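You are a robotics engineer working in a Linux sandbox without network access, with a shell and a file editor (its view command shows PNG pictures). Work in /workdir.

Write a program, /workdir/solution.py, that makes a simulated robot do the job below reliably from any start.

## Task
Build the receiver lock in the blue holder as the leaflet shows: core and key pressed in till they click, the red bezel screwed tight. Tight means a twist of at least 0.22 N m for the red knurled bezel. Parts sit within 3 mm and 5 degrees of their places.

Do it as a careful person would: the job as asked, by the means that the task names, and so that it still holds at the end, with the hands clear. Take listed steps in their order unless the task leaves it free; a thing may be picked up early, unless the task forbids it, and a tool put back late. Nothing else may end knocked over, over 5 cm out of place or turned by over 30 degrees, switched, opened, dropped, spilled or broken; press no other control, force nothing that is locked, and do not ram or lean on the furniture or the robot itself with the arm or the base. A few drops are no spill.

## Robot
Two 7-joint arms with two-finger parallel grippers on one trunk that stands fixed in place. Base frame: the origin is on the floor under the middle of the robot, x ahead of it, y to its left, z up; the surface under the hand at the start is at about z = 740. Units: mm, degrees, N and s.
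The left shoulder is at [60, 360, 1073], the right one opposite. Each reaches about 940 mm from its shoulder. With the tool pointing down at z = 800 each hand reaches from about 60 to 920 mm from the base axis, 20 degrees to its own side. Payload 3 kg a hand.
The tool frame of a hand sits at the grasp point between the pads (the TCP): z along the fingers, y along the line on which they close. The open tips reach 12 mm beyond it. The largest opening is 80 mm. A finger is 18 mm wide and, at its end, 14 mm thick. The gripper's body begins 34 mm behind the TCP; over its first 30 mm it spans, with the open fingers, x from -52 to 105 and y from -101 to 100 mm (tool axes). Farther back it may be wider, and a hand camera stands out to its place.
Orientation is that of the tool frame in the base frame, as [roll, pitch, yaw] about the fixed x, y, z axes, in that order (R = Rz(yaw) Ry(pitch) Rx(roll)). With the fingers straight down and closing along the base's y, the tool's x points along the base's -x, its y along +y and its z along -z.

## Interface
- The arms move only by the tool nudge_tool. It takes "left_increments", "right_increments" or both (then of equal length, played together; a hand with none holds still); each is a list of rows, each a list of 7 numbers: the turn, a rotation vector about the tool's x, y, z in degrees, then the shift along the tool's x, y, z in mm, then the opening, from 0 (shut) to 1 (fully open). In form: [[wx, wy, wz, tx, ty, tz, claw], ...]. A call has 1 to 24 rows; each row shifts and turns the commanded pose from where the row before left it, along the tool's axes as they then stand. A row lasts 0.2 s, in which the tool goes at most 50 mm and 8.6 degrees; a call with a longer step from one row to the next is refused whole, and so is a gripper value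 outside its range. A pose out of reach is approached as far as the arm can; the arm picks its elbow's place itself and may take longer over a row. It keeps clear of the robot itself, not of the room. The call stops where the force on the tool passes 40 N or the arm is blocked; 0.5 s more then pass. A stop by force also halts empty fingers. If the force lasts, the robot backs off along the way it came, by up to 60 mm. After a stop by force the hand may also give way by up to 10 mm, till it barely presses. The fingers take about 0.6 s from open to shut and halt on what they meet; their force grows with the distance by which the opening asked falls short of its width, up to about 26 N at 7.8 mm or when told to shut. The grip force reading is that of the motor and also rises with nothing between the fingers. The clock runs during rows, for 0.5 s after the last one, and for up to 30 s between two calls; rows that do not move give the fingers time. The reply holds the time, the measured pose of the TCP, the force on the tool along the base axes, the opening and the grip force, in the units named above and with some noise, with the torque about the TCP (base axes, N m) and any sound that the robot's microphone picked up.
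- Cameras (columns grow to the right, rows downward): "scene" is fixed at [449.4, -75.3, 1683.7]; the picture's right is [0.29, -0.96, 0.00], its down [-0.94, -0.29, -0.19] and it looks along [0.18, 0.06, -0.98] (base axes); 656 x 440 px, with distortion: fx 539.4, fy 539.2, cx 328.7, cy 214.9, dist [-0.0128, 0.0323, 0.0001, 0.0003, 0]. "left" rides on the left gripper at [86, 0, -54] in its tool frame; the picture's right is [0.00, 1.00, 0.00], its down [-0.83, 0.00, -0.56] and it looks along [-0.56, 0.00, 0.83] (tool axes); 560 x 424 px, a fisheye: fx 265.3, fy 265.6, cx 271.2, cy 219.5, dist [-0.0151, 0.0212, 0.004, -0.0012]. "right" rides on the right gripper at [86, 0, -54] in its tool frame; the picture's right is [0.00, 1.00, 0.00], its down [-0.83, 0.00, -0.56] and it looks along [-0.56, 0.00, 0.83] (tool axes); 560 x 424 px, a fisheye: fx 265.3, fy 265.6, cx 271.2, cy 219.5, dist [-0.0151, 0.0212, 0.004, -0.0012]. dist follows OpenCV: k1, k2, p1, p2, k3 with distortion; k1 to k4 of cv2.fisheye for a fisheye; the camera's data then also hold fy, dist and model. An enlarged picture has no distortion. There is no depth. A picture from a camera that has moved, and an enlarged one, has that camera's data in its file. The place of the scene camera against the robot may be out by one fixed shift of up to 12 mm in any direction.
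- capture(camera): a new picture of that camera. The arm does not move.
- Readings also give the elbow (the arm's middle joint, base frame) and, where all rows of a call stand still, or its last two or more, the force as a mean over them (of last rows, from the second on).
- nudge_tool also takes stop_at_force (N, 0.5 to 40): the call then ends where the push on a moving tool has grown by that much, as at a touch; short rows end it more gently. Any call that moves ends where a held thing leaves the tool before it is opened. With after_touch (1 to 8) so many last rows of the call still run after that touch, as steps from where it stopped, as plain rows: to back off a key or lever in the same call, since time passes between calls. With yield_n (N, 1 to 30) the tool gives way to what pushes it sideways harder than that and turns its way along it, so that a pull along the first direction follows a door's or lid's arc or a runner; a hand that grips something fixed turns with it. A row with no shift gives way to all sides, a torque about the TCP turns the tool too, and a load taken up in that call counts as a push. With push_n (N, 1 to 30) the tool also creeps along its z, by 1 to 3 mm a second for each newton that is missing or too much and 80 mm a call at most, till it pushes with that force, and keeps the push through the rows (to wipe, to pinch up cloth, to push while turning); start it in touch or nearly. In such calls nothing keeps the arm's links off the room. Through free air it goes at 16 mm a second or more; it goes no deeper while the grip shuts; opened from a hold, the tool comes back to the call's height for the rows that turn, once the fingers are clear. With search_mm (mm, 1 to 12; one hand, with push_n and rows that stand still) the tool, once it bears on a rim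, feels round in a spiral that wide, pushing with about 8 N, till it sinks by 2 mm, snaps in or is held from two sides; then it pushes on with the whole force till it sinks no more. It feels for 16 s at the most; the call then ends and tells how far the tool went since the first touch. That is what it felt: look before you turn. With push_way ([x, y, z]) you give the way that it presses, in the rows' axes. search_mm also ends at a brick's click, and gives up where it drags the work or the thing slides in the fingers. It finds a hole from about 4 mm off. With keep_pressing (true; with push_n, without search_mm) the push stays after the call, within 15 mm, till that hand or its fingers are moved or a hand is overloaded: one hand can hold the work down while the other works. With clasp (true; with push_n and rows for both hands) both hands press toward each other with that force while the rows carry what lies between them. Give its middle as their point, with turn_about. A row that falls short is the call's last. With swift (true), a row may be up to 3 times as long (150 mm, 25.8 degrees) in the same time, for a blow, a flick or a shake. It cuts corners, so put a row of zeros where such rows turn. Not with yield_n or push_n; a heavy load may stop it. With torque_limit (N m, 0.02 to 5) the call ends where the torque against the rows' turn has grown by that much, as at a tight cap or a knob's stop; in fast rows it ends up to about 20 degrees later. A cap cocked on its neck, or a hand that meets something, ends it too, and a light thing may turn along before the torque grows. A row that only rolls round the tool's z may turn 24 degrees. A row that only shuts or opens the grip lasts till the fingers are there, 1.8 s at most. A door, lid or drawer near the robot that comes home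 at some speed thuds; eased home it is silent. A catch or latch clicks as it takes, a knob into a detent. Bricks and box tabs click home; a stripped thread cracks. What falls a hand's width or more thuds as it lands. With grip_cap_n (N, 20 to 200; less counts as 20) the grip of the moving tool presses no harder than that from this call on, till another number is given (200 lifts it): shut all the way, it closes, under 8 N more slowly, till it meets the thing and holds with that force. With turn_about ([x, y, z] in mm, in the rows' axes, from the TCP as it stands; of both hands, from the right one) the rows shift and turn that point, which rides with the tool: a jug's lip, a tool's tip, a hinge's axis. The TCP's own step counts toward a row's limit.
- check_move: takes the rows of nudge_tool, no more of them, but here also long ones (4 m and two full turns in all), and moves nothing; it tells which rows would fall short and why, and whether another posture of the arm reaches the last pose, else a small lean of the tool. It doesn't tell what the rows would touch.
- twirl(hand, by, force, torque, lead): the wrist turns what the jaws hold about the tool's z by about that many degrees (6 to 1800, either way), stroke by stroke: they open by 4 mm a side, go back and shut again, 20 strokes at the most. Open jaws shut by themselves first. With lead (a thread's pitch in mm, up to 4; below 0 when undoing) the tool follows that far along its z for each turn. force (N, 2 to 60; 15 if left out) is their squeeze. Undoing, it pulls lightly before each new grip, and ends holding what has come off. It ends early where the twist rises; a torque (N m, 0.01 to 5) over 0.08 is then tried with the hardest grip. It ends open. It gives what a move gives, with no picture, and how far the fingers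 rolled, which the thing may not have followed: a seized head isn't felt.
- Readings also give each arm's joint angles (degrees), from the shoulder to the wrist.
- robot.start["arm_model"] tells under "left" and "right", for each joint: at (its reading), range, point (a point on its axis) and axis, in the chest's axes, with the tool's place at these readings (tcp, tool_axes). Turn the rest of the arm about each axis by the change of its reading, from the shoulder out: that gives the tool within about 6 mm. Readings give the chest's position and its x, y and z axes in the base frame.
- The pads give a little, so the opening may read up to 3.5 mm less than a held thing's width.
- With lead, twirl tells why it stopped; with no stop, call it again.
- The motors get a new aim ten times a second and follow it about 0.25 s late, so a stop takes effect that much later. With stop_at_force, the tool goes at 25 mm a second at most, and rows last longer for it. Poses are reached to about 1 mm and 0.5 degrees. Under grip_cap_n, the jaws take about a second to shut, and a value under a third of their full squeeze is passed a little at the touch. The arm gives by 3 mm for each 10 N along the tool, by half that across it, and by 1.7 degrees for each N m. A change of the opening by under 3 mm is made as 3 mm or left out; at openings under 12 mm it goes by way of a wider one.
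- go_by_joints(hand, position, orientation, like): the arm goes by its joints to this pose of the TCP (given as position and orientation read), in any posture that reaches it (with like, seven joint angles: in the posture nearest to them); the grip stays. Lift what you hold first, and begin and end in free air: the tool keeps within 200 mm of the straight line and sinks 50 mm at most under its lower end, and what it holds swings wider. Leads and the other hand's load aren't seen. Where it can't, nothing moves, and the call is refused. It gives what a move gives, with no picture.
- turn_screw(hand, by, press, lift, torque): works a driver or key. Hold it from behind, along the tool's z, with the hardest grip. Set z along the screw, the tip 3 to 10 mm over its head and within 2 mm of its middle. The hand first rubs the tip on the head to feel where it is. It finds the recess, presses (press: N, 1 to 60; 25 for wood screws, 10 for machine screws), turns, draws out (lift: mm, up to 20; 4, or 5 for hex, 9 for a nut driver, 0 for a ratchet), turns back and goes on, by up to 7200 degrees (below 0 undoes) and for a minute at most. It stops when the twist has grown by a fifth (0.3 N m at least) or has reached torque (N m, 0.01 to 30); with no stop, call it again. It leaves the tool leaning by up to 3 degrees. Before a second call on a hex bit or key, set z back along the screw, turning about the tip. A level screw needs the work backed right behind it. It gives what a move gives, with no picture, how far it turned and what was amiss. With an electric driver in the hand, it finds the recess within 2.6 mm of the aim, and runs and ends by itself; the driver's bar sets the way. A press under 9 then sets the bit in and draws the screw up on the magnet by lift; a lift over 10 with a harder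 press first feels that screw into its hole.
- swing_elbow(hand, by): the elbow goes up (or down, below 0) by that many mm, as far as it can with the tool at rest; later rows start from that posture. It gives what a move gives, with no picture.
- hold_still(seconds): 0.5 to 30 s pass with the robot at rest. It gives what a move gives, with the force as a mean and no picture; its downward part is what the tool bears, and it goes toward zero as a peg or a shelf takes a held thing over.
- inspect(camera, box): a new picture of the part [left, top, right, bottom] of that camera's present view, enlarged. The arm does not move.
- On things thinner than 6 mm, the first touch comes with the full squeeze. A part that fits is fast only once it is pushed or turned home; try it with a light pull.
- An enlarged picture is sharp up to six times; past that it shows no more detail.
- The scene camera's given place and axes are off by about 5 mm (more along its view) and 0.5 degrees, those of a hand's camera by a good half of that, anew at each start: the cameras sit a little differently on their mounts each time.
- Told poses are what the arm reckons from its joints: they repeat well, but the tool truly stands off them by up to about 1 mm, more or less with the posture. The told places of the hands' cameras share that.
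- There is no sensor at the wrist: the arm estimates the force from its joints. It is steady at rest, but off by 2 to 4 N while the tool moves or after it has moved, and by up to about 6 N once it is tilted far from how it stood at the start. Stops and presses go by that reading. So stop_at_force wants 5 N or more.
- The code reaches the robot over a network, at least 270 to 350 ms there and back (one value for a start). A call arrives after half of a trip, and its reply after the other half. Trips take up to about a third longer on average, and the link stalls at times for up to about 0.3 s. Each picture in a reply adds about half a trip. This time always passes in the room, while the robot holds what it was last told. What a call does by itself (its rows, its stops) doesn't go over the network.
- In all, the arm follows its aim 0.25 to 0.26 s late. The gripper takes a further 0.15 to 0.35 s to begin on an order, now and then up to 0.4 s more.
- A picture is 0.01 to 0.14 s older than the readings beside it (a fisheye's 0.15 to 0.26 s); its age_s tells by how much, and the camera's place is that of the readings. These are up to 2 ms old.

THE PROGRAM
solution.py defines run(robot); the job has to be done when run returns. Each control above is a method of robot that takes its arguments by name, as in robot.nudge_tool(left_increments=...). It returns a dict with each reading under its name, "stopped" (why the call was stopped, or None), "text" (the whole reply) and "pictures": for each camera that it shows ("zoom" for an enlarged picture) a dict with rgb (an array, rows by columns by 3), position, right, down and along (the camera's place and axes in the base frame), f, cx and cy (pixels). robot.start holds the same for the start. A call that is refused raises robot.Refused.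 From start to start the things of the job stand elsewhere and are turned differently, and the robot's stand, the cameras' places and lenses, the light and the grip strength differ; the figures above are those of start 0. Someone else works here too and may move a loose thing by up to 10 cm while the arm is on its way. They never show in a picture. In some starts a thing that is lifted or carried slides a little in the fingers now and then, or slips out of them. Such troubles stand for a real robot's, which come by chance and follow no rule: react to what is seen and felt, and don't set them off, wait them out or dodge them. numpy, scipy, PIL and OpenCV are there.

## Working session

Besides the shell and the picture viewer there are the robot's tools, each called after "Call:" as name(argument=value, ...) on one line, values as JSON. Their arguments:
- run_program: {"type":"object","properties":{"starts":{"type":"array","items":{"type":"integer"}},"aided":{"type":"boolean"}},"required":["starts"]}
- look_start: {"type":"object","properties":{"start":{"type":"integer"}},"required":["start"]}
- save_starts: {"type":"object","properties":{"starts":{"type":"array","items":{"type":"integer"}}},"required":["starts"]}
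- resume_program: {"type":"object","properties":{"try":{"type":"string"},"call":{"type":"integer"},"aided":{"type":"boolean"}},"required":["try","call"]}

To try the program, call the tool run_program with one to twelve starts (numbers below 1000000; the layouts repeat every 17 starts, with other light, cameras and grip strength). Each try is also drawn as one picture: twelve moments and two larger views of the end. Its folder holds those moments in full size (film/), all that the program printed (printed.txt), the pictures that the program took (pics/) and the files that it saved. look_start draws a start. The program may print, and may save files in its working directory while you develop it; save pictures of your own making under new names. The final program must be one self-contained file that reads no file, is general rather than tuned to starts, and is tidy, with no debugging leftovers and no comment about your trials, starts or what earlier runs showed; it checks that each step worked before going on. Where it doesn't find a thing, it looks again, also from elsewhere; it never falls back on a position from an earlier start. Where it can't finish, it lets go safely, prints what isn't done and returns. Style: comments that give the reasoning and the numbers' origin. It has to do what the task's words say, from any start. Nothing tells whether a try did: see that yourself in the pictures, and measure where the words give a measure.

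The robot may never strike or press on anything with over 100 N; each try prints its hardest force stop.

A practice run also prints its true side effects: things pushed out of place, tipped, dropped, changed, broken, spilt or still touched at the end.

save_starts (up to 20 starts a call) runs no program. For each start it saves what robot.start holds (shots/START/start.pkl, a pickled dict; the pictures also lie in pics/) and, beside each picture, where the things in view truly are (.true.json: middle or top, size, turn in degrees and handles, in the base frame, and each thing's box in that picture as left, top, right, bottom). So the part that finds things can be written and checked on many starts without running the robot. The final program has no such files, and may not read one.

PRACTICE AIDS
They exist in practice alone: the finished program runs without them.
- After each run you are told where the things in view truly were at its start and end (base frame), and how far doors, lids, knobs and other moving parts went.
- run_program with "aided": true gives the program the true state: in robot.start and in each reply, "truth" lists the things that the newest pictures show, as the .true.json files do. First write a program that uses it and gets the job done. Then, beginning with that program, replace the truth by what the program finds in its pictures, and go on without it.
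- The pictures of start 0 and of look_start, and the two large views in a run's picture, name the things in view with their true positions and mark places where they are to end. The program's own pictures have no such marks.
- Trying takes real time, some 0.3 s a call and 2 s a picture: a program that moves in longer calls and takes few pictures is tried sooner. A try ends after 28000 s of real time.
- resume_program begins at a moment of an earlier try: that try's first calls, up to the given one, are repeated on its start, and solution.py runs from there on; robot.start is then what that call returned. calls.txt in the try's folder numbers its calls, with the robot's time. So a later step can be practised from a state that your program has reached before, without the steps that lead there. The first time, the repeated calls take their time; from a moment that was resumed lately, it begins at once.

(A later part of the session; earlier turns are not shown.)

```bash
cd /workdir; ls; ls dev | head -100
```

```text
dev
pics
runs
shots
solution.py
start0
tmp
__pycache__
build.py
e1.py
e10.py
e2.py
e3.py
e4.py
e5.py
e6.py
e7.py
e8.py
e9.py
ed.py
exp.py
faults.py
faults2.py
final_025.py
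final_033.py
go.py
lib0.py
main.py
meas.py
models_dev.py
mont.py
off.py
p1_geometry.py
p2_models.py
p3_vision.py
p4_search.py
p5_arm.py
p6_grips.py
p7_scene.py
p8_job.py
p9_dev.py
parts_dev.py
r14.sh
rec.py
s.py
strip.py
stub.py
sv.py
t1.py
t10.py
t11.py
t12.py
t13.py
t14.py
t15.py
t16.py
t17.py
t18.py
t19.py
t2.py
t20.py
t21.py
t22.py
t23.py
t24.py
t25.py
t26.py
t27.py
t28.py
t29.py
t3.py
t30.py
t31.py
t32.py
t33.py
t34.py
t35.py
t36.py
t37.py
t38.py
t39.py
t4.py
t40.py
t41.py
t42.py
t43.py
t44.py
t45.py
t46.py
t47.py
t48.py
t49.py
t5.py
t6.py
t7.py
t8.py
t9.py
v.sh
x1.py
x2.py
x3.py
x4.py
x5.py
x6.py
x7.py
x8.py
```

```bash
cd /workdir/dev; wc -l p[0-9]*_*.py; cat p8*_*.py
```

```text
   379 p1_geometry.py
   168 p2_models.py
   278 p3_vision.py
   217 p4_search.py
   409 p5_arm.py
   174 p6_grips.py
   311 p7_scene.py
   477 p8_job.py
    44 p9_dev.py
  2457 total
# ----------------------------------------------------------------------------
# The job
# ----------------------------------------------------------------------------


class Job(Scene):
    """Builds the lock, part by part."""

    def __init__(self, robot):
        super().__init__(robot)
        self.builder = self.arms[0]  # the arm that last worked on the lock
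        self.fast = set()  # the parts that have clicked or were screwed tight
        self.turns_back = 0  # how often the core was set straight

    # -- taking

    def seatings(self, arm, part, grips):
        """For each grip: the cost of building the part in by it, and the best turn of the seat."""
        period = part.shape.period
        rolls = np.array([[turn(Z, roll - (0 if period else heading(grip.pose[:3, 1])))
                           for roll in range(0, 360, period or 15)] for grip in grips])
        tools = (self.seat(part) @ rolls @ np.array([grip.pose for grip in grips])[:, None])
        # Grips that differ only by a turn about a round part's axis give the same tool poses.
        tools, back = np.unique(tools.reshape(-1, 4, 4).round(4) + 0.0, axis=0, return_inverse=True)
        steep = np.flatnonzero(tools[:, 2, 2] < -0.75)
        costs = np.full(len(tools), np.inf)
        if len(steep):
            low, high = (shift(z=z) @ tools[steep] for z in (part.guided - 2, part.mouth + 45))
            joints, strain = arm.strain(np.vstack([low, high]))
            gap = room(low, grips[0].width + 6, self.things(part.name), limit=1)
            costs[steep] = strain.reshape(2, -1).max(axis=0) + np.where(gap > 0.5, 0, np.inf) \
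                + 8 * (1 + low[:, 2, 2]) + np.abs(joints[:len(low), 6] - arm.joints[6]) / 400
        costs = costs[back.ravel()].reshape(len(grips), -1)
        return costs.min(axis=1), rolls[np.arange(len(grips)), costs.argmin(axis=1)]

    def seatable(self, arm, part, pose):
        """The grips by which this arm could build the part in."""
        grips = building_grips(part, pose)
        return [Grip(grip.pose, grip.width, grip.cost + cost)
                for grip, cost in zip(grips, self.seatings(arm, part, grips)[0]) if cost < np.inf]

    def choose(self, part):
        """An arm and a grip to build the part in, to hand it over or to lay it nearer; or None."""
        pose, things = self.world[part.name][1], self.things(part.name)

        def best(options):
            options = [(grip.cost, k, arm, grip) for k, (arm, grip) in enumerate(options) if grip]
            return min(options)[2:] if options else None

        def first(arm, grips, wanted=lambda grip: True, slack=1.2):
            return arm, next(filter(wanted, with_room(part, pose, grips, things, slack)), None)

        final = {arm: self.seatable(arm, part, pose) for arm in self.arms}
        steep = {arm: [grip for grip in final[arm] if (pose @ grip.pose)[2, 2] < -0.7]
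                 for arm in self.arms}
        choice = best(first(arm, reachable(arm, pose, steep[arm]), slack=0) for arm in self.arms)
        if choice and choice[1].cost < 6:
            return choice
        grips = lifting_grips(part, pose)
        grips = {arm: reachable(arm, pose, grips) for arm in self.arms}
        if abs(part.hold[2][0]) > 45 or pose[2, 2] < 0.8:
            choice = best(first(arm, grips[arm], lambda grip, arm=arm: beside(
                final[arm.other], grip.pose, grip.width)) for arm in self.arms
                if final[arm.other]) or choice
        return choice or best(first(arm, grips[arm]) for arm in self.arms)

    def draw_clear(self):
        """Press the shut fingers on the bow of the key, which lies flat, and slide it away."""
        pose = self.world["key"][1]
        ways = np.array([turn(Z, bearing) @ shift(25) @ turn(Z, -bearing)
                         for bearing in range(0, 360, 20)])
        free = clearance(ways, apply(pose, KEY.skin[::4]), self.things("table", "key"), limit=40)
        over = shift(*(apply(pose, 41 * Z) + (TIP_Z + 6) * Z))  # 3 mm over the middle of the bow
        arm, start = self.stand_over([over @ turn(Z, yaw) @ DOWN for yaw in range(0, 360, 20)], 0)
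        arm.sneak(start, Z, 8, 0)
        arm.nudge(arm.still(6) + arm.rows_along([ways[free.argmax()] @ arm.pose], 2), push_n=6)
        log("drawn", (arm.pose - start)[:3, 3], ways[free.argmax()][:3, 3], arm.force)
        self.world["key"] = (KEY, ways[free.argmax()] @ pose)
        arm.withdraw(45)
        arm.set_opening(FULL_OPENING)

    def close_in(self, arm, part, grip):
        """Come along the fingers' axis to the grip, looking twice on the way, and close."""
        shape, pose = self.world[part.name]
        arm.set_opening(max(grip.opening, min(grip.opening + 20, 45)))
        views = []
        for back, go in ((70, arm.travel), (30, arm.move)):
            go(pose @ grip.pose @ shift(z=-back))
            views.append(arm.photograph(apply(pose, shape.middle), shape.radius + 8))
            dump("aim", self, views=views, part=part, truth=truth(arm, part.name))
            pose = self.see_again(part, views)
            if back == 70:
                arm.set_opening(grip.opening)
        goal = pose @ grip.pose
        arm.sneak(goal, -goal[:3, 2], 22, 13, 6, 2.5, 0)
        log("at grip", (inverse(goal) @ arm.pose)[:3, 3], arm.force)
        held = inverse(arm.pose) @ pose
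        for opening in BOOT_GRIPS if shape is BOOT else [0]:
            if opening:  # the fingers make no change of under 3 mm, and may overshoot a long one
                arm.set_opening(opening + 5)
            arm.set_opening(opening)
            log("closed", opening, arm.opening, arm.squeeze, arm.force)
            if arm.squeeze > 1.5 and arm.opening > grip.width - 4:
                break
        if not (arm.is_gripping and grip.width - 4 < arm.opening < grip.width + 1.5):
            arm.set_opening(grip.opening)
            raise Trouble(f"the fingers didn't close on the {part.name}")
        held[1, 3] -= apply(held, grip.pose[2, 3] * Z)[1]  # closing has brought it to the middle
        arm.held = (shape, held)
        del self.world[part.name]

    def pick_up(self, part):
        for other in PARTS:  # the fingers may have to pass close by the neighbours
            if other.name in set(self.world) - set(self.built) - self.examined - {part.name} \
                    and gap_between(self.world[part.name], self.world[other.name]) < 22:
                with suppress(Moved):
                    self.examine(other)
        pose, choice = self.world[part.name][1], self.choose(part)
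        if not choice:
            if part.shape is KEY and abs(pose[2, 1]) > 0.9:
                self.draw_clear()
            elif self.troubles % 3 == 2:  # something else may have been taken for it
                self.mistakes.append((part.name, middle_of(self.world[part.name])))
                raise Moved(f"this may not be the {part.name}")
            raise Trouble(f"the fingers had no room to take the {part.name}")
        arm, grip = choice
        log("pick", part.name, arm.side, grip.cost, grip.opening, grip.pose[:3, 3], grip.pose[:3, 2])
        arm.other.park()
        self.close_in(arm, part, grip)
        up = pose[:3, 2] if pose[2, 2] > 0.99 else Z  # the key has to be drawn along its slot
        if arm.feel_along(30 * up, 15, stride=5):
            self.world[part.name] = (part.shape, arm.pose @ arm.held[1])
            arm.let_go()
            raise Trouble(f"the {part.name} is caught")

    def hand_over(self, giver, part):
        """Pass the part to the other hand; False if there is no way to."""
        taker, held = giver.other, giver.held[1]
        grips = self.seatable(taker, part, giver.pose @ held)
        grips = beside(grips, inverse(held), giver.opening + 1)
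        plan = grips and meeting(giver, taker, grips, self.things())
        if not plan:
            return False
        log("meet", plan[0][:3, 3], plan[0][:3, 2], plan[1].cost, (plan[0] @ held @ plan[1].pose)[:3, 2])
        giver.travel(plan[0])
        self.see_held(giver, part)
        if difference(part.shape, held, giver.held[1]) > 3:
            raise Trouble(f"the {part.name} has slid")
        # A round part's own frame is set anew at each look; the grip goes by the one before.
        pose = giver.pose @ giver.held[1] @ turn(Z, 0 if part.shape.period else
                                                 heading((inverse(giver.held[1]) @ held)[:3, 0]))
        self.world[part.name] = (part.shape, pose)
        try:
            self.close_in(taker, part, plan[1])
        finally:
            self.world.pop(part.name, None)
        giver.let_go()
        giver.park()
        return True

    def set_down(self, arm, part):
        """Put the part on the table where both hands reach it.

        The fingers point down, or lean so that the part lands as it can rest, if the hand has
        room for that.
        """
        shape, held = arm.held
        axis = (DOWN @ held)[:3, 2]
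        lean = angle_between(axis, Z)
        tips = [apply(pose, FINGER.skin) for pose in finger_poses(np.eye(4), arm.opening)]
        for angle in (min((stance - lean for stance in part.stances), key=abs), 0):
            tool = turn(unit(np.cross(Z, axis)), angle) @ DOWN
            if shape is KEY and abs(held[1, 1]) > 0.7:  # held by its faces, it is to fall flat
                tool = tool @ turn(X, 18)  # it would stay on its edge at up to 14 degrees
            lowest = apply(tool, np.vstack([apply(held, shape.skin), *tips]))[:, 2].min()
            if abs(angle) < 40 and apply(tool, HAND.skin)[:, 2].min() > lowest + 5:
                break
        pose = shift(*-apply(tool @ held, shape.middle)[:2], TABLE_Z - lowest) @ tool @ held
        things = self.things("table")
        spots = np.array([shift(x, y) for x in range(440, 620, 30) for y in range(-120, 121, 30)])
        free = clearance(spots, apply(pose, shape.skin[::8]), things, limit=45)
        spot = spots[np.argmax(free - np.hypot(spots[:, 0, 3] - 540, spots[:, 1, 3]) / 20)]
        tools = np.array([spot @ turn(Z, yaw) @ pose @ inverse(held) for yaw in range(0, 360, 20)])
        joints, strain = arm.strain(tools)
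        strain += np.abs(joints - arm.joints).max(axis=1) / 150
        strain[room(tools, arm.opening + 8, things) < 5] = np.inf
        tool = tools[strain.argmin()]
        log("set down", part.name, tool[:3, 3], tool[:3, 2], angle)
        arm.other.park()
        arm.travel(shift(z=40) @ tool)  # it may have slid and hang lower than is known
        arm.feel(shift(z=4) @ tool, 8, stride=3)
        arm.feel_along(-5 * Z, 6, stride=0.7)
        arm.relax()
        self.world[part.name] = (shape, arm.pose @ held)
        arm.let_go()

    def check_load(self, arm, part):
        """See how the part is held; if that doesn't show, put it down to be looked at all round."""
        for _ in range(2):
            try:
                return self.see_held(arm, part)
            except Trouble:
                if not arm.is_gripping:
                    raise
            arm.feel_along(30 * Z, 20, stride=5)  # for another background, and for room below
        self.set_down(arm, part)
        raise Trouble(f"the {part.name} didn't show in the fingers and was put down")

    def pass_on(self, arm, part):
        """Bring the held part one step nearer to being built in."""
        self.check_load(arm, part)
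        grip = Grip(inverse(arm.held[1]), arm.opening)
        cost, roll = self.seatings(arm, part, [grip])
        lean = angle_between(-grip.pose[:3, 2], Z)
        log("seating", cost[0], lean)
        if cost[0] < np.inf and min(abs(lean - wanted) for wanted in part.hold[2]) < 9:
            self.insert(arm, part, roll[0])
        elif not self.hand_over(arm, part):
            self.set_down(arm, part)
            self.vary()

    # -- building in

    def line_up(self, arm, part, roll):
        """Bring the part over its seat, measuring both in the same pictures.

        Returns the pose of the tool at which the part would be in its seat.
        """
        seated = self.seat(part) @ roll @ inverse(arm.held[1])
        arm.travel(shift(z=part.mouth + 45) @ seated)
        # Pictures are to take in the part and what it will first touch: the pin, both its rests.
        mouth = apply(shift(z=part.mouth) @ self.seat(part), PIN.middle * (part.name == "pin"))
        views = []
        for radius in (75, part.shape.radius + 20):
            if views:
                arm.sneak(shift(z=part.mouth) @ seated, Z, 20, 14, 9)
            views.append(arm.photograph((middle_of(arm.outline()[3]) + mouth) / 2, radius))
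            old = arm.held[1]
            self.see_held(arm, part, views[-1])
            if difference(part.shape, old, arm.held[1]) > 3:
                raise Trouble(f"the {part.name} has slid")
            views[-1].screens.append((part.shape, views[-1].tool @ arm.held[1]))
            self.see_lock(views)
            shot(views[-1], [self.world[n] for n in ("holder", *self.built)], "target")
            seated = self.seat(part) @ roll @ inverse(arm.held[1])
        arm.sneak(shift(z=part.mouth) @ seated, Z, 6, 3.5, 2)
        log("lined up", apply(arm.pose @ arm.held[1], 0 * Z) - self.seat(part)[:3, 3] - part.mouth * Z, turn_of(arm.pose @ inverse(seated)), arm.force)
        return seated

    def insert(self, arm, part, roll):
        arm.other.park()
        self.builder, clicks = arm, arm.clicks
        seated = self.line_up(arm, part, roll)

        def height():
            return arm.pose[2, 3] - seated[2, 3]

        # The part goes down to its seat, or till the fingers are about to touch the lock.
        heights = np.arange(0, part.mouth, 0.5)
        gaps = room([shift(z=z) @ seated for z in heights], arm.opening + 1, self.things(), limit=1)
        stop = max(heights[gaps < 1].max(initial=0) + 0.5, part.lowest)
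        for stride in (1.5, 0.7):  # the second go makes sure that a touch was one
            if not arm.feel_along((stop - height()) * Z, 7, stride):
                break
        log("lowered", stop, arm.pose[:3, 3] - seated[:3, 3], arm.force)
        stuck = max(stop + 2, part.guided)
        if height() > stuck and part.name not in ("pin", "boot"):
            arm.nudge(arm.still(2), push_n=7, search_mm=2.5, push_way=(-arm.pose[2, :3]).tolist())
            log("SEARCHED", arm.pose[:3, 3] - seated[:3, 3], arm.force, arm.readings["text"][-300:])
        if height() > stuck:
            arm.feel_along((part.mouth + 25 - height()) * Z, 20, stride=4)
            raise Trouble(f"the {part.name} didn't go in")
        if part.name in ("shell", "pin", "bezel"):
            arm.feel_along(-(height() + 2) * Z, 6, stride=0.6)
            log("down", arm.pose[:3, 3] - seated[:3, 3], arm.force)
        if part.name in ("core", "key"):
            # Each step adds 5 N. A click takes up to about 25 N; after it, 10 N seat the part.
            for _ in range(16):
                log("press", arm.pose[2, 3], arm.force, arm.clicks - clicks)
                if arm.force[2] > (9 if arm.clicks > clicks else 31) \
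                        or arm.feel_along(-1.5 * Z, 30, stride=0.75):
                    break
            if arm.clicks > clicks:
                self.fast.add(part.name)
            log("pressed", arm.pose[:3, 3] - seated[:3, 3], arm.force)
        arm.relax()
        self.put_in(part, self.seat(part))
        arm.let_go()

    def stand_over(self, poses, opening):
        """Bring an empty hand 35 mm over the easiest of these poses; returns arm and pose."""
        poses, costs = np.array(poses), []
        for arm in self.arms:
            joints, strain = arm.strain(np.vstack([poses, poses @ shift(z=-35)]))
            strain += np.abs(joints - arm.joints).max(axis=1) / 200
            costs.append(strain.reshape(2, -1).max(axis=0))
        costs = np.where(room(poses, opening, self.things(), limit=1) < 0.5, np.inf, costs)
        costs += 8 * (1 + poses[:, 2, 2])
        if costs.min() == np.inf:
            raise Trouble("neither hand can get to the lock")
        side, k = np.unravel_index(costs.argmin(), costs.shape)
        self.builder = arm = self.arms[side]
        arm.other.park()
        arm.set_opening(opening)
        arm.travel(shift(z=35) @ poses[k])
        return arm, poses[k]

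    def push_pin(self, distance):
        """Slide the pin along the rests with the shut fingers till its shoulder meets the shell.

        The holder would slide at about 15 N, so the push ends at 7 N.
        """
        holder = self.world["holder"][1]
        end = apply(inverse(holder) @ self.world["pin"][1], PIN.high * Z)[0]
        # The fingertips stay 3 mm over the rail; their sides start 5 mm behind the pin's head.
        arm, start = self.stand_over([holder @ shift(end + 8.6 + 5, 0, 34) @ turn(Y, lean)
                                      @ turn(Z, yaw) @ DOWN for yaw in (0, 180)
                                      for lean in (0, -15, 15)], 0)
        way = -holder[:3, 0]
        arm.sneak(start, Z, 12, 4, 0)
        arm.feel(shift(*(max(distance, 1) * way)) @ start, 8)
        arm.feel(shift(*((distance + 9) * way)) @ start, 7, stride=0.5)
        log("pushed", distance, (arm.pose - start)[:3, 3] @ way, arm.force)
        arm.move(shift(*(-5 * way)) @ arm.pose)
        arm.withdraw(60)
        arm.set_opening(FULL_OPENING)

    def reach_for_bezel(self, part):
        """Bring open fingers around the bezel where it sits on the lock; returns the arm."""
        axis = self.home(part)
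        height = (inverse(axis) @ self.world["bezel"][1])[2, 3] + part.hold[0]
        arm, start = self.stand_over([axis @ grip_pose(height, part.hold[1], roll, 0)
                                      for roll in range(0, 360, 20)], 46)
        arm.sneak(start, Z, 20)
        view = arm.photograph(axis[:3, 3], 45)
        self.see_lock([view])
        arm.sneak(self.home(part) @ inverse(axis) @ start, Z, 13, 8, 3.5, 0)
        return arm

    def tighten(self, part):
        """Screw the bezel down its thread, which has a pitch of 2 mm, till it is tight."""
        arm = self.reach_for_bezel(part)

        def reaches(torque, by):
            reply = arm.call("twirl", hand=arm.side, by=by, force=20, torque=torque, lead=2)
            log("twirl", torque, reply["fingers rolled"], reply["strokes"], arm.force, arm.opening)
            return "torque asked" in (reply["stopped"] or "")

        # It runs freely for three turns. Then half as much again as is asked for gives a margin;
        # if the fingers slip before that, the lower torques tell whether they have done enough.
        if any(reaches(0.7 * TIGHT, 700) for _ in range(3)) \
                and any(reaches(margin * TIGHT, 80) for margin in (1.5, 1.25, 1.05)):
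            self.fast.add(part.name)
        arm.let_go()

    def straighten(self, part):
        """Turn the core back if it stands askew; returns whether that was called for.

        Tightening takes barrel and core to the end of their lugs' play, 6 degrees in all. Core and
        tight bezel turn as one at 0.1 N m; the limit on the torque keeps the bezel from loosening.
        """
        askew = wrap(heading((inverse(self.world["holder"][1]) @ self.world["core"][1])[:3, 0]), 180)
        if abs(askew) < 2.2 or self.turns_back == 4:
            return False
        self.turns_back += 1
        arm = self.reach_for_bezel(part)
        arm.set_opening(0)
        # The tool's z points down. A fifth more makes up for the give of the pads.
        rows = arm.rows_along([arm.pose @ turn(Z, step * askew / 5) for step in range(1, 7)])
        arm.nudge(rows + arm.still(), torque_limit=0.85 * TIGHT)
        log("straightened", askew, arm.opening, arm.force)
        arm.let_go()
        return True

    def advance(self, part):
        """Whether the part, as it was just seen, is home; if not, do what it needs next."""
        pose = self.world[part.name][1]
        off = inverse(self.home(part)) @ pose
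        height = off[2, 3]
        log("advance", off[:3, 3], angle_between(off[:3, 2], Z))
        in_line = math.hypot(*off[:2, 3]) < 3.5 and angle_between(off[:3, 2], Z) < 5 and height > -9
        # Heights are seen to about 1 mm, the plunger's in its bore less well. A barrel whose lugs
        # have missed their notches stands 4 mm too high, a bezel on top of its thread 3.4 mm.
        leeway = {"pin": 2, "plunger": 9, "barrel": 2, "bezel": 2}.get(part.name, 3)
        loose = part.name in ("core", "bezel", "key") and part.name not in self.fast
        if in_line and height < leeway and not loose:
            roll = heading(off[:3, 0]) if part.shape.period else 0
            self.put_in(part, self.home(part) @ turn(Z, roll))
            return not (part.name == "bezel" and self.straighten(part))
        self.examined.discard(part.name)
        self.fast.discard(part.name)
        if in_line and part.name == "pin" and height < PIN_STROKE + 12:
            self.put_in(part, pose)
            self.push_pin(height)
        elif in_line and part.name == "bezel" and height < 6.5:
            self.put_in(part, pose)
            self.tighten(part)
        else:  # it is still loose, or it is taken out to be put in anew
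            self.pick_up(part)
        return False

    # -- the whole

    def vary(self):
        """See to it that the next try isn't the same as the last."""
        self.troubles += 1
        for arm in self.arms:
            arm.whim = 0.35 * turn(Z, 137.5 * self.troubles)[:3, 0]

    def recover(self, part):
        """Get clear after a trouble, and note what has left the fingers."""
        self.vary()
        for arm in sorted(self.arms, key=lambda arm: bool(arm.held)):
            if arm.held and not arm.is_gripping:
                if math.dist((arm.pose @ arm.held[1])[:2, 3], self.seat(part)[:2, 3]) < 10:
                    self.put_in(part, self.seat(part))  # it may have fallen into its place
                arm.held = None
            if arm.room(arm.pose)[0] < 12:
                arm.feel(arm.pose @ shift(z=-40), 20, stride=5)

    def build(self, part):
        """Take the steps that the part's state calls for till it is built in, or give up."""
        limit, stale = self.troubles + 14, "holder" not in self.world
        for arm in self.arms:
            arm.whim = 0 * X
        for _ in range(80):
            carrier = next((arm for arm in self.arms if arm.held), None)
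            try:
                for arm in self.arms:
                    if arm.mount is MOUNT:
                        arm.calibrate()
                if stale or not (carrier or part.name in self.world):
                    self.survey(part)
                    stale = False
                elif carrier:
                    self.pass_on(carrier, part)
                elif part.name in self.built:
                    self.review(self.builder, part)
                elif part.name not in self.examined:
                    self.examine(part)
                elif self.advance(part):
                    return True
            except (Trouble, LookupError, ValueError) as trouble:  # these too: nothing left to fit
                print(f"{part.name}: {trouble}")
                if not isinstance(trouble, Trouble): log(__import__("traceback").format_exc())
                log("TROUBLE", truth(self.arms[0], part.name, True))
                stale = stale or isinstance(trouble, Moved)
                with suppress(Trouble):
                    self.recover(part)
            if self.troubles >= limit:
                break
        return False

    def clear_hands(self, part):
        """Put down what is still held and take both hands out of the way."""
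        for arm in self.arms:
            for _ in range(4):
                try:
                    if arm.held:
                        self.set_down(arm, part)
                    arm.park()
                    break
                except Trouble:
                    with suppress(Trouble):
                        self.recover(part)


def run(robot):
    job = Job(robot)
    for k, part in enumerate(PARTS):
        log("=====", part.name, job.arms[0].readings["time_s"]); checkpoint(job, part.name)
        if not job.build(part):
            print("Not built in:", ", ".join(left.name for left in PARTS[k:]))
            break
    else:
        print("The lock is built.")
    job.clear_hands(part)
```

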